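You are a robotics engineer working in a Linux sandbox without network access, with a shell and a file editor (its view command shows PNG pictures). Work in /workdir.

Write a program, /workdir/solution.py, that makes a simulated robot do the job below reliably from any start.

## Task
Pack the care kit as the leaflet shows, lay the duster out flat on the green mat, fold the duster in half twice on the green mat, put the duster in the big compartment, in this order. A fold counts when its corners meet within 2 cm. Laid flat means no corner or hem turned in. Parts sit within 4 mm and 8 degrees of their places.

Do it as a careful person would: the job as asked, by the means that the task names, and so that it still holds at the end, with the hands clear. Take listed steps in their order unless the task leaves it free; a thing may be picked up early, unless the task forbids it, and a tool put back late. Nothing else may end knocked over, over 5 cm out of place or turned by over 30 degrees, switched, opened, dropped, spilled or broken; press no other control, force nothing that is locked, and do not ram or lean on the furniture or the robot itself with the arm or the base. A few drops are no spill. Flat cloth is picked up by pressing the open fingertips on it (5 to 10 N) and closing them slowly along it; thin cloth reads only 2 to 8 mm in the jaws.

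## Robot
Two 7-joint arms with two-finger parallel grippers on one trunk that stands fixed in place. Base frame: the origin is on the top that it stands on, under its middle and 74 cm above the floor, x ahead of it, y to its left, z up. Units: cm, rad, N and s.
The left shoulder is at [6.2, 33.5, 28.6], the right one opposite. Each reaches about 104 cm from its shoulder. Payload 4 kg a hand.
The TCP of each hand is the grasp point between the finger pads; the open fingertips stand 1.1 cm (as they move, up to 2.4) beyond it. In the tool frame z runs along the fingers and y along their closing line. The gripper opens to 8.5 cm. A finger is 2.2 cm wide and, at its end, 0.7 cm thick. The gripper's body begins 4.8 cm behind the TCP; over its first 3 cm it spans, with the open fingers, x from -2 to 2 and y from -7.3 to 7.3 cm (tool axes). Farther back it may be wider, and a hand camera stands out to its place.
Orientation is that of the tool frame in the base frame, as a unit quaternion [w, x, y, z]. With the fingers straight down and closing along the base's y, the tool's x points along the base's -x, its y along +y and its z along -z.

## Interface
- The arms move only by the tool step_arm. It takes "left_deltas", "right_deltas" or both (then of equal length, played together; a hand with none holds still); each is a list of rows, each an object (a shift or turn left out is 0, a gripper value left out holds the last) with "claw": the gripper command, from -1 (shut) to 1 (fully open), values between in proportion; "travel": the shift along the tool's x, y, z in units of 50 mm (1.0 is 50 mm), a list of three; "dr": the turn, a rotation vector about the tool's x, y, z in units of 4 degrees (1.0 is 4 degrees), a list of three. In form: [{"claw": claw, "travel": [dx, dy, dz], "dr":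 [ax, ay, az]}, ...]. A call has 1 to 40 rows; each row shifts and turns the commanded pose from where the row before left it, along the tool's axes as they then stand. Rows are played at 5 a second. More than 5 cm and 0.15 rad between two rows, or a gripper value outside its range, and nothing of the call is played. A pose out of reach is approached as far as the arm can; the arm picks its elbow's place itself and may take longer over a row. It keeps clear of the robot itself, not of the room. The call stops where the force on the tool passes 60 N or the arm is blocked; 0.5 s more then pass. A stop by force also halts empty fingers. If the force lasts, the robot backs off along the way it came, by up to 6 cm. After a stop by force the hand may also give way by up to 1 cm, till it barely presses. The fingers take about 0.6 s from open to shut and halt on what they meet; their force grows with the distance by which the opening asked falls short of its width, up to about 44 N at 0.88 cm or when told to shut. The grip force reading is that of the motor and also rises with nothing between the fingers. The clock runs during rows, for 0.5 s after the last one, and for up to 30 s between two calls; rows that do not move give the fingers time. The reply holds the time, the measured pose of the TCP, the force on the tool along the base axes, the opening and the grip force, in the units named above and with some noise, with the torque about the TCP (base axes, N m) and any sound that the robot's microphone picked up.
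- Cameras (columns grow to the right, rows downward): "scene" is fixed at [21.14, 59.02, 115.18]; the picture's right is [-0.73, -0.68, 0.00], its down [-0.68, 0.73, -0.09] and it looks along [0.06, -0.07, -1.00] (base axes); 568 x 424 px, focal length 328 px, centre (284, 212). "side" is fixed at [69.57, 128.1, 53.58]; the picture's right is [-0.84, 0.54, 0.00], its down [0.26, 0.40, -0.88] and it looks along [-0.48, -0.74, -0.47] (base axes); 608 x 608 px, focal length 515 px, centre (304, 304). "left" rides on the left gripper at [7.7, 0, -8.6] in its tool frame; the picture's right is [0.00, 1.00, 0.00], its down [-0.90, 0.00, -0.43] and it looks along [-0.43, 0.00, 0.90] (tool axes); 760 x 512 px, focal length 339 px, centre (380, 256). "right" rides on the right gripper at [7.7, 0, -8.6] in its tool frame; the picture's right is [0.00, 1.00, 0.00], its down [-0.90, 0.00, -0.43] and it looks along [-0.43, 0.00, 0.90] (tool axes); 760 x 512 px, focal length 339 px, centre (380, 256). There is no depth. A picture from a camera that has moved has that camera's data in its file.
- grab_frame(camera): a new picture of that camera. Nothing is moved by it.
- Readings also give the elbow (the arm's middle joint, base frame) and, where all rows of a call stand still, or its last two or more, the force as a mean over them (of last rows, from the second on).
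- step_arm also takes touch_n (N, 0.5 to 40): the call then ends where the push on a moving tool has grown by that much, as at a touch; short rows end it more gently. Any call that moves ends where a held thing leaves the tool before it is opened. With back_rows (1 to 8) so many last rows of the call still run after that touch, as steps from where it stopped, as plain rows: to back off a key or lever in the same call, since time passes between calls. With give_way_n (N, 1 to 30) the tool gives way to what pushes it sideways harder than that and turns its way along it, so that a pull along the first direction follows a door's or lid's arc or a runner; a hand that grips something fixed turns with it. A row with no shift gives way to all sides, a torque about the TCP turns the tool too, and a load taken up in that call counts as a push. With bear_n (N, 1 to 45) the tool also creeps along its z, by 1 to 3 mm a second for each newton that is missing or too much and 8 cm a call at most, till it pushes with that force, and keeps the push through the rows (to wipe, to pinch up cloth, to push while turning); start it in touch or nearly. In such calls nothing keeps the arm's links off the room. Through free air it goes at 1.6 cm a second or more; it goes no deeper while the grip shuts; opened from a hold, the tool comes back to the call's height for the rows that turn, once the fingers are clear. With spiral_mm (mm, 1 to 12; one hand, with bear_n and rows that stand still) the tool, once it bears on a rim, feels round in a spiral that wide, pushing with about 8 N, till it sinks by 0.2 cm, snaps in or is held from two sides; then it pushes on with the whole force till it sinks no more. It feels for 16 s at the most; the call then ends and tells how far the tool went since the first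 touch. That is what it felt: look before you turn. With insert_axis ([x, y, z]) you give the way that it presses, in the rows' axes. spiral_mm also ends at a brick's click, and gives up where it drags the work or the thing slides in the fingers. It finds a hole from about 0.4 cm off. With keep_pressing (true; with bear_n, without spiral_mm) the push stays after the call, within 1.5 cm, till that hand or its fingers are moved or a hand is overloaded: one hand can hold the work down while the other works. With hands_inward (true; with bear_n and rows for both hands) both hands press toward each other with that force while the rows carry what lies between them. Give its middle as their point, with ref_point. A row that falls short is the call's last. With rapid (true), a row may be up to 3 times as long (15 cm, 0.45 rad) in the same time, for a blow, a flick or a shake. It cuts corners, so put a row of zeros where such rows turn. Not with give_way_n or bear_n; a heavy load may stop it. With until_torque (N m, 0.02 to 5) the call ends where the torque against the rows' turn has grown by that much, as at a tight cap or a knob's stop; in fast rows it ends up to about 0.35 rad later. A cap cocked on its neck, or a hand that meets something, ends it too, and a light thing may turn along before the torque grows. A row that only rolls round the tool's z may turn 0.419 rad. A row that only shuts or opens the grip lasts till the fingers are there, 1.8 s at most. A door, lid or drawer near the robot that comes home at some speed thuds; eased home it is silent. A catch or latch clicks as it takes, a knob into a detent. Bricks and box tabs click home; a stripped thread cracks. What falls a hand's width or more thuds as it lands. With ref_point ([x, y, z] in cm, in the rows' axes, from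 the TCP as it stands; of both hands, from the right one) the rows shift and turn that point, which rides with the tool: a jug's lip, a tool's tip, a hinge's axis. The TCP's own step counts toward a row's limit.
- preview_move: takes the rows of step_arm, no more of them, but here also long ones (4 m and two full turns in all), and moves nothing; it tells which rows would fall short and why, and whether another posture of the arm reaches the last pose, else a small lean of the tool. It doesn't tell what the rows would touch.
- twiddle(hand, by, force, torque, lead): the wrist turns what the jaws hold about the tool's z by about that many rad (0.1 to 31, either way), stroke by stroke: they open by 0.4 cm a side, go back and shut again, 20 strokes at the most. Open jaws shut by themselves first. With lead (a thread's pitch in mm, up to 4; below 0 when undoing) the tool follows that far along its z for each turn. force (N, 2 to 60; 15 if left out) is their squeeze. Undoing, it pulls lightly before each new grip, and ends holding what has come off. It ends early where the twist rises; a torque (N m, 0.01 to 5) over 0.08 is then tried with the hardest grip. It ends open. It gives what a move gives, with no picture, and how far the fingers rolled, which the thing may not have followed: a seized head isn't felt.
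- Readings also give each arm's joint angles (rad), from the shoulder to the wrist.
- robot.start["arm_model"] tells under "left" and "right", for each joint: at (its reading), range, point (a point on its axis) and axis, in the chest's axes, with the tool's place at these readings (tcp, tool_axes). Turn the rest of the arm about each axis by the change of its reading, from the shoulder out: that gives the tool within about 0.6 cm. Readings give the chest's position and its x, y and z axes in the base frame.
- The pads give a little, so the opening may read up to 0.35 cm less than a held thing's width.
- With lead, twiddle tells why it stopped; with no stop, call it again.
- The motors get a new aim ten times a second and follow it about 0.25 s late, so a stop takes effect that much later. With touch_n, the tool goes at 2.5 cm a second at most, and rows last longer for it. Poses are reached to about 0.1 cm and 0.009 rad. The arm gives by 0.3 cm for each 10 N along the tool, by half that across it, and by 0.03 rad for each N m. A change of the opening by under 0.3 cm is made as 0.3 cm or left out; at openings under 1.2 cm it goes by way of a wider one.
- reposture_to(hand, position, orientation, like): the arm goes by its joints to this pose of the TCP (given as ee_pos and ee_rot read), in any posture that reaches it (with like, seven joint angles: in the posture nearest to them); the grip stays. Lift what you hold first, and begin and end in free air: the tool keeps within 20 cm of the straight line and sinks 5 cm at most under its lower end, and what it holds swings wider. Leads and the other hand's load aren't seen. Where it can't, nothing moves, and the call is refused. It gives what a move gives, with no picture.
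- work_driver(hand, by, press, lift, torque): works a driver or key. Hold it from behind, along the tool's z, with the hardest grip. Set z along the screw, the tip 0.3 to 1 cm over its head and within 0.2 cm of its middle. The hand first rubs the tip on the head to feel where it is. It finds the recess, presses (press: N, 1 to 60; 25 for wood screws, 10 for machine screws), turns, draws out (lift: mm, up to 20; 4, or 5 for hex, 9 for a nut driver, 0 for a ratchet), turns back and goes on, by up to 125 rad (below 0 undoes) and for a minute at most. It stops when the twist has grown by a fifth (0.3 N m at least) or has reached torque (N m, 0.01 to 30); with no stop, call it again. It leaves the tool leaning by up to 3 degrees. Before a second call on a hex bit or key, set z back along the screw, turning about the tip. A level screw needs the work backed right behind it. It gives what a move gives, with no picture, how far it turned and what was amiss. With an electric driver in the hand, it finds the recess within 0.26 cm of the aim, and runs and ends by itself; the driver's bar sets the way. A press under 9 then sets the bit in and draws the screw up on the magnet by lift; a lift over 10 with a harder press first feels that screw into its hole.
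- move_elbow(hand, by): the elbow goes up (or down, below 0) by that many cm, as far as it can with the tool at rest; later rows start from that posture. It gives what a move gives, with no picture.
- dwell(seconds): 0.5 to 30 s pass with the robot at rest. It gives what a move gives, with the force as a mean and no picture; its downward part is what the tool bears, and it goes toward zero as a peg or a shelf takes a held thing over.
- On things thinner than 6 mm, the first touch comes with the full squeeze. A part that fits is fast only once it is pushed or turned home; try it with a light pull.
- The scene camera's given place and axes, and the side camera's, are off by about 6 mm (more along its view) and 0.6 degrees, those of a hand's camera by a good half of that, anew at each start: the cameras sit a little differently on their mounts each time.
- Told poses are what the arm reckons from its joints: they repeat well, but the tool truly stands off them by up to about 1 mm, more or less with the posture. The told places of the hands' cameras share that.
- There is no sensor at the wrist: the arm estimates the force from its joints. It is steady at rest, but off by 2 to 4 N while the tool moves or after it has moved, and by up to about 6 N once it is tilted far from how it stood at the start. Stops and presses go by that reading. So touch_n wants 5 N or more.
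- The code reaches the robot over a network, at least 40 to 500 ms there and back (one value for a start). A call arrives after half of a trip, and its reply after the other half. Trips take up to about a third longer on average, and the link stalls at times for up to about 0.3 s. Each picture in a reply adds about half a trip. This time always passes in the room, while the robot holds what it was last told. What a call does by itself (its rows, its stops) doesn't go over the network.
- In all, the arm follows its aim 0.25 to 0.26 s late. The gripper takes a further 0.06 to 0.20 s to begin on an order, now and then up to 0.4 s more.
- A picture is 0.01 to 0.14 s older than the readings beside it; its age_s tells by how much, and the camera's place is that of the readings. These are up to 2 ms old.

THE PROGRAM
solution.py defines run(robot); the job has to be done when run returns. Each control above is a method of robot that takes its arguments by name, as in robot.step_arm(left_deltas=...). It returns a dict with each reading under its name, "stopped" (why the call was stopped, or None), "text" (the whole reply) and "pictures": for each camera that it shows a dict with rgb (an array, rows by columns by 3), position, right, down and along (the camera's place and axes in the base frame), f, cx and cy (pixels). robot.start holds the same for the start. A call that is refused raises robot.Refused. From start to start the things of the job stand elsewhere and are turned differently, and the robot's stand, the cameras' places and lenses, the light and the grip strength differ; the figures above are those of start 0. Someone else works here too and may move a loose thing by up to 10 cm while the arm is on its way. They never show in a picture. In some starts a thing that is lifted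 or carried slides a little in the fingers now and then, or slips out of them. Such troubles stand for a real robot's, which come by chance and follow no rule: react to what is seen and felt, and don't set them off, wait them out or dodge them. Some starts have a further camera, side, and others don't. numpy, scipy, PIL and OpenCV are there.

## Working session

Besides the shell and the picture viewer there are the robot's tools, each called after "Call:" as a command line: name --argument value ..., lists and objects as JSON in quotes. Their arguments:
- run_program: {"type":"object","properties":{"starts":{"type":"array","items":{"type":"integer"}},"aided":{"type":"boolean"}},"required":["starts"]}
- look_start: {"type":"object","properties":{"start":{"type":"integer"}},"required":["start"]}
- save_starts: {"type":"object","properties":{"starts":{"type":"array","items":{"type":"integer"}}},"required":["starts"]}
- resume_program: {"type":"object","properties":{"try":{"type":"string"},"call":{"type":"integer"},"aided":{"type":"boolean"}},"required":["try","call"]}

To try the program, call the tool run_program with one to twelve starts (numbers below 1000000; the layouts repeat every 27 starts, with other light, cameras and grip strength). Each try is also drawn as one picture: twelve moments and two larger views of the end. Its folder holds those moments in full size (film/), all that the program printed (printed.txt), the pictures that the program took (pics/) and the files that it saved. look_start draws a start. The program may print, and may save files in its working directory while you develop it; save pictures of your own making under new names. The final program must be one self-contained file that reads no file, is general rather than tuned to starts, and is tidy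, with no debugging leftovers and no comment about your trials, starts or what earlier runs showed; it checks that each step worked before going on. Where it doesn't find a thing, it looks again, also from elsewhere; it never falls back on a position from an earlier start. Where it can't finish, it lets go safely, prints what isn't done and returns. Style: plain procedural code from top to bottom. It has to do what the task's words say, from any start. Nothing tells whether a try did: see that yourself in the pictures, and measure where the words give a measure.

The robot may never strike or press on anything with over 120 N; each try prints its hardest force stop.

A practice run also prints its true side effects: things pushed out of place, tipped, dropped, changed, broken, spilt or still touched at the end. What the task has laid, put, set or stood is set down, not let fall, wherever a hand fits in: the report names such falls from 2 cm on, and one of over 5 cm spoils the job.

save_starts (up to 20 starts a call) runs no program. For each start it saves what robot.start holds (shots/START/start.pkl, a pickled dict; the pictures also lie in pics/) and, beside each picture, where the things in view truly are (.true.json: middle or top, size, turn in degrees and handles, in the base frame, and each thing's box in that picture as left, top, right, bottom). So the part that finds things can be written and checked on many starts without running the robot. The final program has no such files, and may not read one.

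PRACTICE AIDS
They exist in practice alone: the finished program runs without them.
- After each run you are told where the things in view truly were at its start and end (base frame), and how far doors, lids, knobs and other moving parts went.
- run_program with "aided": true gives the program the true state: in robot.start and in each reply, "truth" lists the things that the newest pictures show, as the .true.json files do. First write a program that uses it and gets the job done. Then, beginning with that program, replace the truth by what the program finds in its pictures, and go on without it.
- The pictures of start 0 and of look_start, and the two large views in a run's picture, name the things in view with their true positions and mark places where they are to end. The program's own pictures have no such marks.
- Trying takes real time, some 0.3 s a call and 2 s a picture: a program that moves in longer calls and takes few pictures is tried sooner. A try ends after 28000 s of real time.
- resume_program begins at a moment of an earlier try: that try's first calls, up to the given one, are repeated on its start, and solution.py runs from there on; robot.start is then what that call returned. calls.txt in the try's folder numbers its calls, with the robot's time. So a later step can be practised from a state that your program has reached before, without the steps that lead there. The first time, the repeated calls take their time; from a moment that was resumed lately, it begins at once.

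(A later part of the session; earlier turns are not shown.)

View /tmp/a.png

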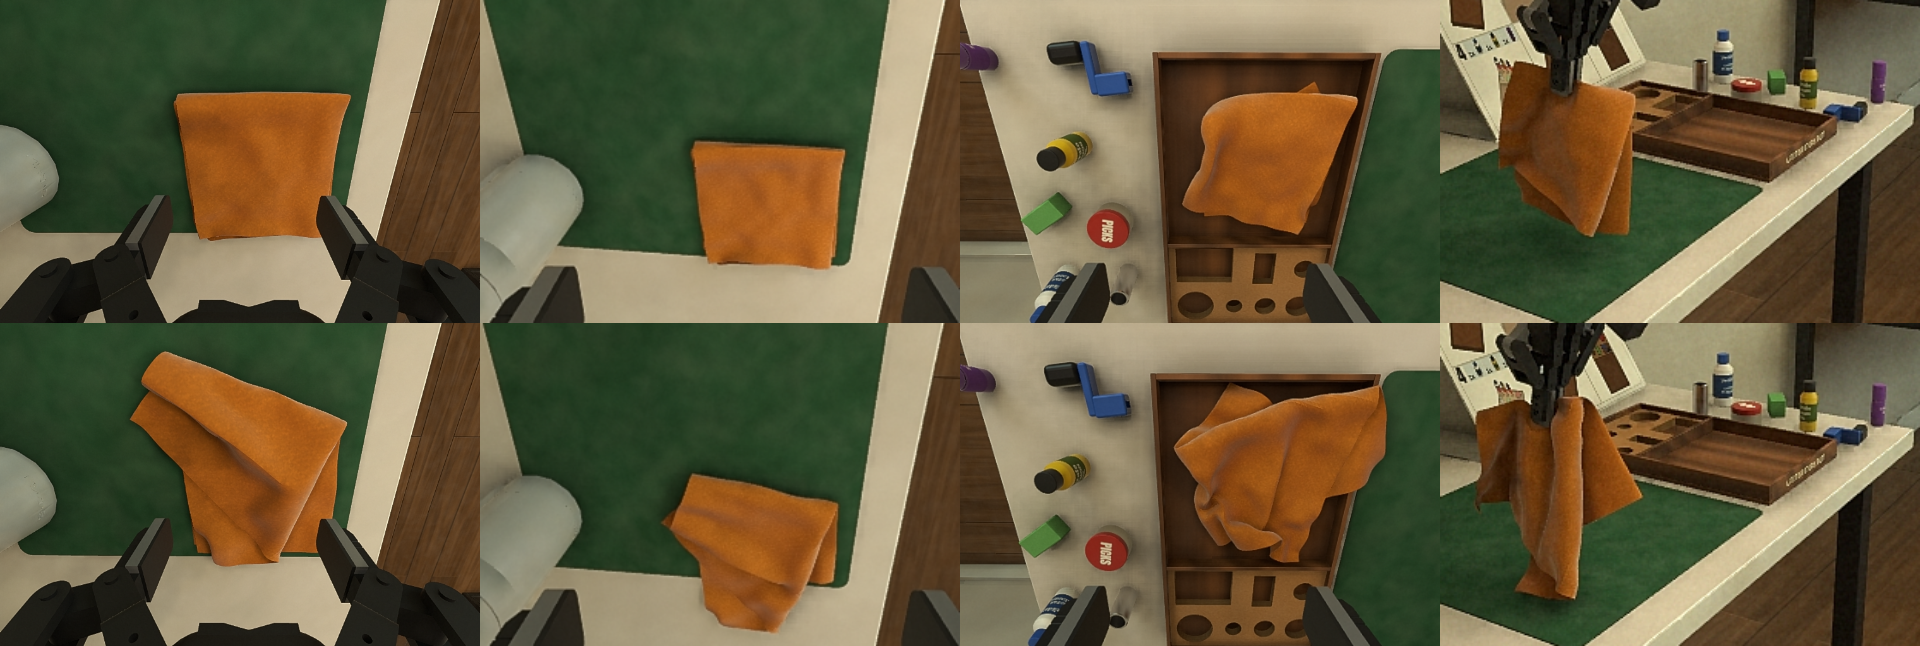

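```bash
cd /workdir; ls; wc -l src/*.py dev/*.py; cat src/head.py src/motion.py
```

```text
dev
layouts.txt
pics
runs
shots
solution.py
src
start0
   343 src/cloth.py
    18 src/head.py
    48 src/kin.py
   210 src/kit.py
   265 src/motion.py
    35 src/move0.py
   299 src/pack.py
   119 src/see.py
    33 dev/bench.py
   111 dev/cloth_old.py
    22 dev/col.py
    62 dev/common.py
    31 dev/e1.py
    46 dev/e10.py
    53 dev/e11.py
    34 dev/e12.py
    26 dev/e13.py
    21 dev/e14.py
    26 dev/e2.py
    29 dev/e3.py
    17 dev/e4.py
    34 dev/e5.py
    67 dev/e6.py
     8 dev/e7.py
    26 dev/e8.py
    32 dev/e9.py
    27 dev/fit_parts.py
    40 dev/fit_tray.py
    34 dev/mock.py
    14 dev/mont.py
   170 dev/motion_old.py
    26 dev/off.py
    18 dev/packsum.py
    14 dev/pin.py
    43 dev/t1.py
    19 dev/t10.py
    17 dev/t11.py
    20 dev/t12.py
    10 dev/t13.py
    17 dev/t2.py
    19 dev/t3.py
    47 dev/t4.py
    21 dev/t5.py
    23 dev/t6.py
    23 dev/t7.py
    13 dev/t8.py
    14 dev/t9.py
    15 dev/top.py
    24 dev/util.py
    10 dev/v14.py
  2693 total
import contextlib
import functools
import itertools

import cv2
import numpy as np
from scipy import ndimage, optimize
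from scipy.spatial import distance
from scipy.spatial.transform import Rotation

HANDS = ("left", "right")
S = {}


class Unfinished(Exception):
    """A step that could not be done."""



# ---------------------------------------------------------------- poses and moves
# A pose is [x, y, z, yaw, lean_x, lean_y]: the fingers point down, tipped toward the lean by its length in rad.
# At yaw 0 the hand camera looks toward +x and the fingers close along y.

UPPER_ARM, FOREARM, WRIST, TIP = 42.1, 31.4, 31.0, 2.35
HAND_SPOTS = np.array([[0, 0, -WRIST], [0, 0, -23], [0, 0, -16], [0, 0, -9], [0, 4, -6], [0, -4, -6], [7.7, 0, -8.6], [0, 0, 0]])
OFF_COLUMN = np.array([17, 15, 13.5, 10.5, 9.3, 9.3, 9, 7.5])
RADII = np.array([6.5, 6, 5.5, 4.8, 3, 3, 4, 2] + [6.5] * 6)


def rot(v):
    return Rotation.from_rotvec(np.asarray(v, float)).as_matrix()


def rotvec(R):
    return Rotation.from_matrix(R).as_rotvec()


def unit(v):
    v = np.asarray(v, float)
    return v / (np.linalg.norm(v) + 1e-12)


def heading(angle):
    return np.array([np.cos(angle), np.sin(angle)])


def bearing(v):
    return np.arctan2(v[1], v[0])


def wrap(angle, period=2 * np.pi):
    return (angle + period / 2) % period - period / 2


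def pose(xy, z, yaw, lean=(0, 0)):
    return np.array([xy[0], xy[1], z, yaw, lean[0], lean[1]], float)


def raised(p, dz):
    return p + [0, 0, dz, 0, 0, 0]


def axes(p):
    return rot([p[5], -p[4], 0]) @ rot([0, 0, p[3]]) @ np.diag([-1.0, 1.0, -1.0])


def place_of(numbers):
    """The place for a shift and a rotation vector, six numbers in all."""
    place = np.eye(4)
    place[:3, :3], place[:3, 3] = rot(numbers[3:]), numbers[:3]
    return place


def flat_place(xy, z, yaw):
    return place_of([xy[0], xy[1], z, 0, 0, yaw])


def carried(place, points):
    return np.asarray(points, float) @ place[:3, :3].T + place[:3, 3]


def fingertips(gap):
    """How far the fingertips stand beyond the TCP at this opening."""
    return np.sqrt(5.7 ** 2 - (gap / 2 - 0.6) ** 2) - 3.3


def tips_of(p):
    return p[:3] + TIP * axes(p)[:, 2]


def tool_place(p):
    place = np.eye(4)
    place[:3, :3], place[:3, 3] = axes(p), p[:3]
    return place


def pose_of(xyz, R, yaw_near):
    lean = unit(R[:2, 2]) * np.arctan2(np.linalg.norm(R[:2, 2]), -R[2, 2])
    yaw = bearing(-(rot([-lean[1], lean[0], 0]) @ R)[:, 0])
    return pose(xyz, xyz[2], yaw_near + wrap(yaw - yaw_near), lean)


def measured(hand):
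    """The pose that the arm reports, with the yaw unwound to match its last joint."""
    reply = S["reply"]
    xyz = np.array(reply[hand + "_ee_pos"])
    R = Rotation.from_quat(np.roll(reply[hand + "_ee_rot"], -1)).as_matrix()
    joint = reply[hand + "_joint angles"][6] * (-1 if hand == "left" else 1)
    return pose_of(xyz, R, bearing(xyz - WRIST * R[:, 2] - S["shoulder"][hand]) - np.pi + joint)


def opening(hand):
    return S["reply"][hand + "_opening"]


def force(hand):
    return np.array(S["reply"][hand + "_contact_force"])


def rows_along(poses, gaps=None):
    """step_arm rows that lead through the poses, one row for each after the first."""
    rows = []
    for i in range(1, len(poses)):
        R = axes(poses[i - 1])
        row = {"travel": (R.T @ (poses[i][:3] - poses[i - 1][:3]) / 5).tolist(),
               "dr": (rotvec(R.T @ axes(poses[i])) / np.radians(4)).tolist()}
        if gaps is not None:
            row["claw"] = float(np.clip(gaps[i - 1] / 4.25 - 1, -1, 1))
        rows.append(row)
    return rows


def move(paths, step=4.0, gap=None, **options):
    """Plays straight legs through each hand's waypoints, the hands in step. Tells whether no stop came."""
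    paths = {h: np.vstack([S["aim"][h], p]) for h, p in paths.items()}
    dense = {h: [p[0]] for h, p in paths.items()}
    for leg in range(1, len(next(iter(paths.values())))):
        count = max(1, int(np.ceil(row_count(np.array([p[leg] - p[leg - 1] for p in paths.values()]), step).max() - 1e-6)))
        while max(np.linalg.norm(rotvec(axes(a).T @ axes(b))) for p in paths.values()
                  for a, b in itertools.pairwise(np.linspace(p[leg - 1], p[leg], count + 1))) > 0.148:
            count += 1
        for h, p in paths.items():
            dense[h] += list(np.linspace(p[leg - 1], p[leg], count + 1)[1:])
    total = len(next(iter(dense.values()))) - 1
    gaps = None if gap is None else np.interp(np.linspace(0, 1, total), np.linspace(0, 1, np.size(gap)), np.ravel(gap))
    rows = {h: rows_along(d, gaps) for h, d in dense.items()}
    for first in range(0, total, 40):
        S["reply"] = S["robot"].step_arm(**{h + "_deltas": r[first:first + 40] for h, r in rows.items()}, **options)
        short = False
        for h in paths:
            S["aim"][h] = dense[h][min(first + 40, total)]
            off = measured(h) - S["aim"][h]
            short |= np.linalg.norm(off[:3]) > 1.2 or np.abs(off[3:]).max() > 0.08
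        log("move", {h: (S["aim"][h], measured(h) - S["aim"][h], force(h), opening(h), S["reply"][h + "_joint angles"], S["reply"][h + "_elbow"]) for h in paths}, S["reply"]["stopped"])  # DEV
        trace({h: (dense[h][first:first + 41], S["reply"][h + "_joint angles"]) for h in paths})  # DEV
        if S["reply"]["stopped"] or short:
            log("SHORT", {h: (S["aim"][h], measured(h), S["reply"][h + "_joint angles"]) for h in paths}, S["reply"]["stopped"], remarks())  # DEV
            for h in paths:
                S["aim"][h] = measured(h)
            return False
    return True


def grip(hands, gap):
    S["reply"] = S["robot"].step_arm(**{h + "_deltas": [{"claw": float(np.clip(gap / 4.25 - 1, -1, 1))}] for h in hands})


def other(hand):
    return HANDS[hand == "left"]


def placed(poses, spots):
    """Where the spots of the tool lie at each of the poses."""
    zero = np.zeros(len(poses))
    R = (Rotation.from_rotvec(np.c_[poses[:, 5], -poses[:, 4], zero]) * Rotation.from_rotvec(np.c_[zero, zero, poses[:, 3]])).as_matrix()
    return poses[:, None, :3] + (np.asarray(spots) * [-1, 1, -1]) @ R.transpose(0, 2, 1)


def skeleton(hand, poses):
    """Points along the arm at each pose, with the elbow up: the wrist comes first and the elbow last."""
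    spots, top = placed(poses, HAND_SPOTS), S["shoulder"][hand]
    wrist = spots[:, 0]
    reach = np.linalg.norm(wrist - top, axis=1, keepdims=True)
    out = (wrist - top) / reach
    up = ([0, 0, 1] - out * out[:, 2:]) / np.sqrt(1.0001 - out[:, 2:] ** 2)
    along = np.clip((UPPER_ARM ** 2 - FOREARM ** 2 + reach ** 2) / (2 * reach), 0, UPPER_ARM)
    elbow = top + along * out + np.sqrt(UPPER_ARM ** 2 - along ** 2) * up
    links = [end + (elbow - end) * share for end, share in ((top, 0.25), (top, 0.5), (top, 0.75), (wrist, 0.33), (wrist, 0.67), (top, 1))]
    return np.concatenate([spots, np.stack(links, 1)], 1)


def strain(hand, poses, beside):
    """For each pose, by how many cm it misses being easy: in reach, off the joints' ends, the left column and the other arm."""
    arm, top = skeleton(hand, poses), S["shoulder"][hand]
    wrist = arm[:, 0] - top
    reach = np.linalg.norm(wrist, axis=1)
    forward = np.sum((arm[:, -1] - top)[:, :2] * heading(bearing(wrist.T)).T, axis=1)
    turn = np.abs(poses[:, 3] - bearing(wrist.T) + np.pi)
    spots = arm[:, :len(HAND_SPOTS)]
    bend = np.sum((arm[:, -1] - spots[:, 0]) * (spots[:, -1] - spots[:, 0]), axis=1) / FOREARM
    column = (OFF_COLUMN - np.linalg.norm(spots[..., :2] - S["shoulder"]["left"][:2], axis=2)) * (spots[..., 2] < 42)
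    apart = distance.cdist(arm.reshape(-1, 3), skeleton(other(hand), beside[None])[0]).reshape(len(poses), len(RADII), -1)
    overlap = (RADII + RADII[:, None] - apart).max((1, 2))
    return np.maximum(0, [26.5 - reach, reach - 71.5, 6 - forward, 30 * (turn - 2.75), bend - 11, column.max(1), overlap]).sum(0)


def eased(hand, p, beside):
    """The pose, leaned about the fingertips as little as is needed to make it easy."""
    if strain(hand, p[None], beside)[0] == 0:
        return p
    best = p
    for size in (1.1, 0.25, 0.06):
        poses = np.tile(best, (121, 1))
        poses[:, 4:] += np.mgrid[-1:1:11j, -1:1:11j].reshape(2, -1).T * size
        poses[:, :3] += tips_of(p) - placed(poses, [(0, 0, TIP)])[:, 0]
        best = poses[np.argmin(strain(hand, poses, beside) + 4 * np.sum((poses[:, 4:] - p[4:]) ** 2, axis=1))]
    return best


def both_eased(poses):
    """The poses of one hand or of both, eased with the other hand where it will be."""
    now = dict(S["aim"], **poses)
    for hand in sorted(poses, reverse=True) * len(poses):
        now[hand] = eased(hand, poses[hand], now[other(hand)])
    return {hand: now[hand] for hand in poses}


def glide(paths, step=4.0, **options):
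    """Like move, but the hands lean on the way wherever they have to."""
    out = {h: [S["aim"][h]] for h in paths}
    full = {h: [S["aim"][h]] + list(p) for h, p in paths.items()}
    for leg in range(1, len(next(iter(full.values())))):
        spans = np.array([p[leg] - p[leg - 1] for p in full.values()])
        shares = np.linspace(0, 1, 1 + int(np.ceil(row_count(spans, 2.5).max() / 2 + 1e-6)))[1:]
        marks = [both_eased({h: p[leg - 1] + t * (p[leg] - p[leg - 1]) for h, p in full.items()}) for t in shares]
        marks = {h: np.array([out[h][-1]] + [m[h] for m in marks]) for h in paths}
        cost = np.r_[0, np.cumsum(np.max([row_count(np.diff(m, axis=0), step) for m in marks.values()], axis=0) + 1e-9)]
        at = np.linspace(0, cost[-1], int(np.ceil(cost[-1])) + 1)[1:]
        for h, m in marks.items():
            out[h] += list(np.column_stack([np.interp(at, cost, m[:, k]) for k in range(6)]))
    return move({h: p[1:] for h, p in out.items()}, step=4.9, **options)


def row_count(spans, step):
    return np.maximum(np.linalg.norm(spans[:, :3], axis=1) / step, np.linalg.norm(spans[:, 3:], axis=1) / 0.135)


def joint_signs(hand):
    return np.array([1, 1, -1, 1, -1, 1, -1]) * np.where(np.arange(7) % 2, 1, 1 if hand == "right" else -1)


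def chain(angles):
    """The turn made by joints that roll and bend in turn."""
    return functools.reduce(np.matmul, [rot((0, q, 0) if k % 2 else (0, 0, q)) for k, q in enumerate(angles)])


def raise_elbows():
    """Brings an elbow that has swung aside back over its arm. The hand has to be in free air."""
    for hand in HANDS:
        now, joints = measured(hand), S["reply"][hand + "_joint angles"]
        wrist, elbow = skeleton(hand, now[None])[0, [0, -1]] - S["shoulder"][hand]
        if np.linalg.norm(elbow + S["shoulder"][hand] - S["reply"][hand + "_elbow"]) > 7 and now[2] > 9:
            out, signs = unit(wrist[:2]), joint_signs(hand)
            like = [bearing(out), np.arctan2(elbow[:2] @ out, elbow[2]), 0, np.arccos(unit(elbow) @ unit(wrist - elbow))]
            roll, bend, spin = Rotation.from_matrix(chain(like).T @ chain(signs * joints)).as_euler("ZYZ")
            if abs(roll) > np.pi / 2:
                roll, bend, spin = wrap(roll + np.pi), -bend, wrap(spin + np.pi)
            before = joints, S["reply"]["clock"], signs * (like + [roll, bend, spin])  # DEV
            with contextlib.suppress(S["robot"].Refused):
                S["reply"] = S["robot"].reposture_to(hand=hand, position=S["reply"][hand + "_ee_pos"], orientation=S["reply"][hand + "_ee_rot"],
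                                                     like=(signs * (like + [roll, bend, spin])).tolist())
            S["aim"][hand] = measured(hand)
            log("elbow", hand, before, S["reply"][hand + "_joint angles"], elbow + S["shoulder"][hand] - S["reply"][hand + "_elbow"], remarks())  # DEV


def begin(robot):
    S.update(robot=robot, reply=robot.start, mount={}, white={}, shoulder={})
    for hand in HANDS:
        joints = np.add(robot.start["arm_model"][hand]["point"], robot.start["chest position"])
        S["shoulder"][hand] = np.r_[joints[0, :2], joints[1, 2]]
    S["aim"] = {hand: measured(hand) for hand in HANDS}
```

```bash
cd /workdir; cat src/cloth.py
```

```text
# ---------------------------------------------------------------- seeing the duster
# An outline is a counter-clockwise ring of points, STEP apart. A tip is a convex corner of it.
SIDE, CELL, STEP = 29.8, 0.15, 0.25


def across(v):
    return np.array([-v[1], v[0]])


def park(hand):
    fly(pose((32, -18), 22, -np.pi / 2) if hand == "right" else pose((32, 68), 28, -2.2), hand)


def overview(shift):
    """Two pictures from high over the table in front of the left arm, with the right arm out of the way."""
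    park("right")
    views = []
    for spot, yaw in (((26, 18.5), -np.pi / 2), ((30, -20.5), -np.pi)):
        fly(pose(S["shoulder"]["left"][:2] + spot + shift, 35, yaw), gap=8.5)
        raise_elbows()
        views.append(picture())
    return views


def map_of(views, colour, corner, size, z):
    """The cells of the plane at height z that have the colour in every view that shows them."""
    return np.fmin.reduce([from_above(view, mask_of(view, colour), corner, size, z, CELL) for view in views]) > 0.5


def largest_patch(mask):
    rings = cv2.findContours(np.uint8(mask), cv2.RETR_EXTERNAL, cv2.CHAIN_APPROX_NONE)[0]
    return max(rings, key=cv2.contourArea, default=np.zeros((1, 1, 2), np.int32))[:, 0, ::-1]


def find_mat():
    """Finds the middle of the green mat and the table's front edge."""
    for shift in ((0, 0), (7, 0), (4, 10)):
        views, corner = overview(shift), S["shoulder"]["left"][:2] - (20, 40)
        green, pale = [map_of(views, colour, corner, (90, 90), 0.1) for colour in ("mat", "table")]
        ring = largest_patch(cv2.morphologyEx(np.uint8(green), cv2.MORPH_OPEN, np.ones((9, 9))))
        low, high = ring.min(0), ring.max(0)
        beyond = pale[high[0] + 6:, low[1]:high[1] + 1].mean(1) < 0.5
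        if np.all(np.abs((high - low) * CELL - 2 * MAT_HALF) < 2) and beyond.any():
            S["mat"], S["edge"] = corner + CELL * (low + high) / 2, corner[0] + CELL * (high[0] + 6 + beyond.argmax())
            log("MAT", S["mat"], S["edge"], truth("green mat") and truth("green mat")["top"])  # DEV
            return
    raise Unfinished("the green mat was not found")


def outline_in(views, z=0.4):
    """The outline of the duster where it lies on the table, or None."""
    corner = np.array([0, S["mat"][1] - 56])
    size = (S["edge"] + 5, S["case"][1, 3] - CASE_SIZE[1] / 2 - 0.6 - corner[1])
    brown, orange = [map_of(views, colour, corner, size, z) for colour in ("brown", "orange")]
    mask = np.where(CELL * np.arange(len(brown))[:, None] < S["edge"] - 0.4, brown, orange)
    ring = corner + CELL * largest_patch(cv2.morphologyEx(np.uint8(mask), cv2.MORPH_OPEN, np.ones((3, 3))))
    if abs(area(ring)) < 40:
        return None
    ring = ndimage.gaussian_filter1d(ring[::int(np.sign(area(ring)))], 1.5, axis=0, mode="wrap")
    run = np.r_[0, np.cumsum(np.linalg.norm(np.diff(ring, axis=0), axis=1))]
    return np.column_stack([np.interp(np.arange(0, run[-1], STEP), run, c) for c in ring.T])


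def area(ring):
    return cv2.contourArea(ring.astype(np.float32), oriented=True)


def tips_on(ring):
    """The outline's tips, each with its index, point, angle, way into the cloth and the ways of its two sides."""
    def arm(sign, near, far):
        ways = np.roll(ring, -sign * far, 0) - np.roll(ring, -sign * near, 0)
        return np.arctan2(ways[:, 1], ways[:, 0])

    sharp = (arm(-1, 0, 10) - arm(1, 0, 10)) % (2 * np.pi)
    ahead, behind = arm(1, 3, 18), arm(-1, 3, 18)
    angle = (behind - ahead + 0.5) % (2 * np.pi) - 0.5
    peaks = np.flatnonzero((sharp == ndimage.minimum_filter1d(sharp, 21, mode="wrap")) & (sharp < 2.5))
    return [dict(k=k, at=ring[k], angle=angle[k], way=heading(ahead[k] + angle[k] / 2), ahead=heading(ahead[k]), behind=heading(behind[k]))
            for k in peaks if ring[k, 0] < S["edge"] + 1]


def bow(ring, a, b):
    """How far the outline strays from the straight line on its way from one tip to another."""
    between = np.roll(ring, -a["k"], 0)[:(b["k"] - a["k"]) % len(ring) + 1]
    return np.abs((between - a["at"]) @ across(unit(b["at"] - a["at"]))).max()


def look_at_duster():
    views = overview((0, 0))
    S["last views"] = views  # DEV
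    return outline_in(views)


def box_of(ring):
    """The corners of the four-sided figure that fits the outline's sides, counter-clockwise from the near right one."""
    corners = cv2.boxPoints(cv2.minAreaRect(ring.astype(np.float32))).astype(float)
    corners = corners[np.argsort(bearing((corners - corners.mean(0)).T))]
    for _ in range(2):
        lines = []
        for a, b in zip(corners, np.roll(corners, -1, 0)):
            along, off = (ring - a) @ (b - a) / np.sum((b - a) ** 2), (ring - a) @ across(unit(b - a))
            side = ring[(np.abs(along - 0.5) < 0.4) & (np.abs(off) < 4)]
            line = cv2.fitLine(np.float32(side if len(side) > 9 else [a, b]), cv2.DIST_HUBER, 0.2, 0.01, 0.01).ravel()
            lines.append(np.r_[across(line[:2]), across(line[:2]) @ line[2:]])
        corners = np.array([np.linalg.lstsq(np.array([p, q])[:, :2], [p[2], q[2]], rcond=None)[0] for p, q in zip(np.roll(lines, 1, 0), lines)])
    return corners


def lies_flat(ring):
    corners = box_of(ring)
    sides = np.linalg.norm(corners - np.roll(corners, 1, 0), axis=1)
    blunt = distance.cdist(corners, ring).min(1)
    log("flat?", area(ring), sides, blunt)  # DEV
    return area(ring) > 0.95 * SIDE ** 2 and sides.min() > SIDE - 1.5 and blunt.max() < 1.0


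# ---------------------------------------------------------------- handling the duster

def surface(point):
    return MAT_Z * np.all(np.abs(point - S["mat"]) < MAT_HALF)


def upright_at(point, z, yaw):
    return pose(point, z + TIP, yaw)


def low_pose(hand, point, z, yaw, beside, slack):
    """The easiest pose with both shut fingertips at the point and the height z, within about the slack of the yaw; its cost first."""
    swing, lean = [a.ravel() for a in np.meshgrid(np.linspace(-1.2, 1.2, 17), np.linspace(-0.75, 0.75, 21))]
    way = heading(yaw + swing).T
    back = TIP * np.sin(lean) - np.clip(lean * 2, -0.5, 0.5)
    poses = np.column_stack([point - way * back[:, None], z + TIP * np.cos(lean) + 1.1 * np.abs(np.sin(lean)), yaw + swing, way * lean[:, None]])
    cost = 3 * strain(hand, poses, beside) + 3 * np.abs(lean) + 0.5 * np.abs(swing) + 4 * np.maximum(0, np.abs(swing) - slack)
    return cost.min(), poses[cost.argmin()]


def plan_pinch(hand, tip, depth, end, turn, beside):
    """The cost and the pose of a pinch so deep in from the tip, if the hand is to turn so far on its way to the end."""
    point, plans = tip["at"] + depth * tip["way"], []
    for yaw in wrap(bearing(tip["way"]) - np.pi / 2, np.pi) + np.arange(-2, 2) * np.pi:
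        cost, p = low_pose(hand, point, surface(point), yaw, beside, 0.15)
        plans.append((cost + 0.7 * low_pose(hand, end, 1, yaw + turn, S["aim"][other(hand)] + [0, 0, 99, 0, 0, 0], 0.4)[0], p))
    return min(plans, key=lambda plan: plan[0])


def held():
    return [hand for hand in HANDS if 0.09 < opening(hand) < 2]


def pinch(poses, ways, gap):
    """With one fingertip pressed on the cloth at the pose, the other comes from outside of the tip and gathers it. Lifts a little."""
    starts = {}
    for hand, p in poses.items():
        closing = heading(p[3] + np.pi / 2)
        starts[hand] = p - np.r_[closing * np.sign(closing @ ways[hand]) * gap / 2, 0, 0, 0, 0]
    for hand in sorted(poses):
        fly(raised(starts[hand], 10), hand, gap=gap)
    raise_elbows()
    move({h: [raised(p, 3), raised(p, 1.5), raised(p, 0.6), raised(p, 0)] for h, p in starts.items()})
    log("set", {h: force(h) for h in poses})  # DEV
    move({h: [S["aim"][h]] * 2 + list(np.linspace(starts[h], p, 7)[1:]) + [p] * 2 for h, p in poses.items()},
         gap=[gap] * 2 + list(np.linspace(gap, 0, 7)[1:].round(2)) + [0] * 2, bear_n=7)
    log("pinched", {h: (opening(h), force(h)[2], measured(h)[2] - poses[h][2]) for h in poses})  # DEV
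    move({h: [raised(p, 2.5)] for h, p in poses.items()}, step=1)
    S["aim"].update({h: measured(h) for h in poses})
    return held()


def let_go(hands, sweeps=None):
    grip(hands, 1.6 if sweeps else 3)
    if sweeps:
        move({h: [S["aim"][h] + np.r_[sweeps[h], 0, 0, 0, 0]] for h in hands}, step=1)
    glide({h: [raised(S["aim"][h], 9)] for h in hands}, step=3)


def trail_ends():
    lane, y = S["edge"] - 16, S["mat"][1]
    return np.array([(lane, y - 33), (lane, y + 2)])


def trail(hand):
    """Lets the duster hang from one hand and draws it down along the table, so that it lies stretched out."""
    let_go([other(hand)])
    park(other(hand))
    start, end = trail_ends()
    now, way = S["aim"][hand], unit(end - start)
    yaw = np.clip(now[3], -4.2, -0.6)
    glide({hand: [upright_at(now[:2], max(now[2], 24), now[3]), upright_at(start, 40, yaw)]})
    glide({hand: [upright_at(start + 3 * way, 32, yaw), upright_at(start + 14 * way, 17, yaw), upright_at(end - 5 * way, 2.5, yaw),
                  upright_at(end, 1.2, yaw)]}, step=3)
    dus("trailed")  # DEV
    let_go([hand])


def lay_ends(span, final):
    """Where the hands end when they have drawn the duster onto the table."""
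    inset = (SIDE - span) / 2
    right = np.array([11.6 + inset, min(S["mat"][1] - 17, 26) + inset] if final else [16.0, min(S["mat"][1] + 5 - span, 22)])
    return {"right": right, "left": right + (0, span)}


def span_now():
    return tips_of(S["aim"]["left"])[:2] - tips_of(S["aim"]["right"])[:2]


def spread(turns, final):
    """Lets the duster hang taut between the hands and draws it over the table's front edge toward the robot. Tells whether both held on."""
    line, middle = span_now(), np.mean([tips_of(S["aim"][h])[:2] for h in HANDS], axis=0)
    span, turn, yaws = np.linalg.norm(line), wrap(np.pi / 2 - bearing(line)), {h: S["aim"][h][3] for h in HANDS}
    hang, sign = np.array([S["edge"] - 9, S["mat"][1] - 13]), {"left": 1, "right": -1}
    ends = lay_ends(span, final)
    turns = {h: low_pose(h, ends[h], 1, yaws[h] + turns[h], raised(S["aim"][other(h)], 99), 0.4)[1][3] - yaws[h] for h in HANDS}
    if not glide({h: [upright_at(middle + t * (hang - middle) + sign[h] * span / 2 * heading(bearing(line) + t * turn), z, yaws[h] + t * turns[h])
                      for t, z in ((0, 12), (0.25, 22), (0.5, 29), (0.75, 33), (1, 34))] for h in HANDS}):
        return False
    before = span  # DEV
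    move({h: [S["aim"][h] + [0, sign[h] * (42 - span) / 2, 0, 0, 0, 0]] for h in HANDS}, step=0.5, touch_n=6)
    log("stretched", before, span_now(), {h: (force(h), opening(h)) for h in HANDS}, S["reply"]["stopped"], [np.subtract(truth("duster")["own_corners"], tips_of(S["aim"][h])) for h in HANDS][0] if False else "")  # DEV
    dus("hanging")  # DEV
    if len(held()) < 2:
        return False
    span = np.linalg.norm(span_now()) - 1.5
    final = final and 23 < span < 29.5
    ends, yaws = lay_ends(span, final), {h: S["aim"][h][3] for h in HANDS}
    last = {h: low_pose(h, ends[h], S["v"]["z"] if final else 1.5, yaws[h], raised(S["aim"][other(h)], 99), 0.4)[1] for h in HANDS}
    edge = S["edge"]
    return glide({h: [upright_at((x, ends[h][1]), z, yaws[h]) for x, z in ((edge - 9, 34), (edge + 2, 34), (edge + 1, 22), (edge - 9, 10), (22, 3))]
                  + [last[h]] for h in HANDS}, step=3) and len(held()) == 2


def promise(ring, a, b):
    """How likely it is that the duster opens out between these tips, and whether they look like the ends of a hem."""
    length, way = np.linalg.norm(b["at"] - a["at"]), unit(b["at"] - a["at"])
    pointed = sum(np.interp(tip["angle"], [0.3, 1.0, 1.7, 2.2], [0.5, 1, 1, 0]) for tip in (a, b))
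    sides = max(min(a["ahead"] @ way, -b["behind"] @ way), min(a["behind"] @ way, -b["ahead"] @ way))
    straight = min(bow(ring, a, b), bow(ring, b, a)) < 1.8
    fits = np.interp(length, [18, 24, 28, 31, 33, 42], [-1, 0, 1.5, 1.5, 0.3, 0.3])
    again = all(min(np.linalg.norm(tip["at"] - spot) for spot in S["left at"]) < 6 for tip in (a, b))
    hem = 27.5 < length < 31.5 and (straight or sides > 0.95) and pointed > 1.7
    return pointed + fits + hem * (1 + 0.5 * straight) - 1.5 * again, hem


def choose_pair(ring, tips):
    """The best plan for two hands: their poses, the ways into the cloth, and whether the duster is to end on the mat; or None."""
    pairs = [(promise(ring, a, b), a, b) for a, b in itertools.combinations(tips, 2) if np.linalg.norm(a["at"] - b["at"]) > 22]
    best = (-9, None)
    for (mark, hem), *pair in sorted(pairs, key=lambda pair: -pair[0][0])[:4]:
        for ends in (dict(zip(HANDS, pair)), dict(zip(HANDS, pair[::-1]))):
            line = ends["left"]["at"] - ends["right"]["at"]
            turn, goals = wrap(np.pi / 2 - bearing(line)), lay_ends(np.linalg.norm(line) - 3.5, hem)
            if abs(turn) < 2:
                poses, cost = {"left": eased("left", upright_at(ends["left"]["at"], 0, -np.pi / 2), S["aim"]["right"])}, 0
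                flips = across(line) @ (ends["left"]["way"] + ends["right"]["way"]) > 0
                turns = {"left": turn - flips * hem * np.pi / 2, "right": turn + flips * hem * np.pi / 2}
                for hand in ("right", "left"):
                    more, poses[hand] = plan_pinch(hand, ends[hand], S["v"]["depth"] if hem else 3.8, goals[hand], turns[hand], poses[other(hand)])
                    cost += more
                log("pair", [t["at"] for t in pair], mark, hem, cost)  # DEV
                if mark - 0.15 * cost > best[0] and cost < 14:
                    best = mark - 0.15 * cost, (poses, {hand: ends[hand]["way"] for hand in HANDS}, turns, hem)
                    S["flips"] = flips  # DEV
                    S["chosen"] = ends  # DEV
    return best[1]


def choose_one(ring, tips):
    plans = [(plan_pinch(hand, tip, 4.5, trail_ends()[1], 0, S["aim"][other(hand)] + [0, 0, 99, 0, 0, 0]), hand, tip) for hand in HANDS for tip in tips]
    (_, p), hand, tip = min(plans, key=lambda plan: 0.3 * plan[0][0] + plan[2]["angle"] + (plan[1] == "right") + 0.5 * np.random.rand())
    S["chosen"] = {hand: tip}  # DEV
    return {hand: p}, {hand: tip["way"]}


# ---------------------------------------------------------------- folding

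def corner_tip(corners, k):
    return dict(at=corners[k], way=unit(unit(corners[k - 1] - corners[k]) + unit(corners[(k + 1) % 4] - corners[k])))


def arch(start, end, height):
    """Poses that carry the fingertips over in an arch, from one pose to another."""
    path = []
    for angle in np.linspace(0, np.pi, 9)[1:]:
        share = (1 - np.cos(angle)) / 2
        p = start + share * (end - start)
        p[:3] += tips_of(start) + share * (tips_of(end) - tips_of(start)) - tips_of(p) + [0, 0, height * np.sin(angle)]
        path.append(p)
    return path


def first_fold(corners, depth, extra, sweep, height, z):
    """Both hands take the far corners over onto the near ones."""
    ends, ways, outward_ways, poses = {}, {}, {}, {"left": upright_at(corners[2], 0, -np.pi / 2)}
    for hand, far, near, turn in (("right", 1, 0, extra), ("left", 2, 3, -extra)):
        tip, goal = corner_tip(corners, far), corner_tip(corners, near)
        end = goal["at"] + depth * goal["way"]
        poses[hand] = plan_pinch(hand, tip, depth, end, turn, poses[other(hand)])[1]
        cost, ends[hand] = low_pose(hand, end, z, poses[hand][3] + turn, raised(S["aim"][other(hand)], 99), 0.4)
        ways[hand], outward_ways[hand] = tip["way"], -sweep * goal["way"]
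        log("fold plan", hand, poses[hand], ends[hand], cost)  # DEV
    if len(pinch(poses, ways, depth + 1.2)) == 2:
        rel("fold 1")  # DEV
        glide({h: arch(S["aim"][h], ends[h], height) for h in HANDS}, step=2.5)
        dus("folded")  # DEV
        let_go(HANDS, outward_ways if sweep else None)
    else:
        move({h: [raised(p, 0.5)] for h, p in poses.items()})
        let_go(HANDS)


def side_tip(corners, k):
    """The middle of the side that follows the corner k, as a tip."""
    a, b = corners[k], corners[(k + 1) % 4]
    return dict(at=(a + b) / 2, way=across(unit(b - a)))


def second_fold(corners, depth, lean, sweep, height):
    """The left hand takes the right end over onto the left one."""
    tip, goal = side_tip(corners, 0), side_tip(corners, 2)
    point = tip["at"] + depth * tip["way"]
    start = low_pose("left", point, MAT_Z, bearing(tip["way"]) - 1.5 * np.pi, S["aim"]["right"], 0)[1]
    end = pose((0, 0), 0, wrap(bearing(goal["way"])) - np.pi / 2, lean * goal["way"])
    end[:3] = np.r_[goal["at"] + depth * goal["way"], 1.4 + np.sin(lean)] - tips_of(end)
    if pinch({"left": start}, {"left": tip["way"]}, depth + 1.2):
        glide({"left": arch(S["aim"]["left"], end, height)}, step=2.5)
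        dus("folded twice")  # DEV
        let_go(["left"], {"left": -sweep * goal["way"]} if sweep else None)
    else:
        let_go(["left"])


def put_away(corners, depth):
    """The left hand takes the folded duster by its open end and draws it into the big compartment."""
    tip, goal = side_tip(corners, 2), carried(S["case"], np.r_[COMPARTMENT, FLOOR_Z])[:2]
    point = tip["at"] + depth * tip["way"]
    start = low_pose("left", point, MAT_Z + 0.4, wrap(bearing(tip["way"])) - np.pi / 2, S["aim"]["right"], 0)[1]
    if pinch({"left": start}, {"left": tip["way"]}, depth + 1.3):
        length = np.linalg.norm(tip["at"] - side_tip(corners, 0)["at"])
        end = goal + (0, length / 2 - depth)
        glide({"left": [upright_at(point + 3 * tip["way"], 9, start[3]), upright_at(point + 5 * tip["way"], 14, start[3])]
               + [upright_at(end - (0, back), z, -np.pi) for back, z in ((16, 14), (10, 10.5), (4, 5), (-0.7, 2.5), (0, 1.9))]}, step=2.5)
        dus("put")  # DEV
    let_go(["left"])
```

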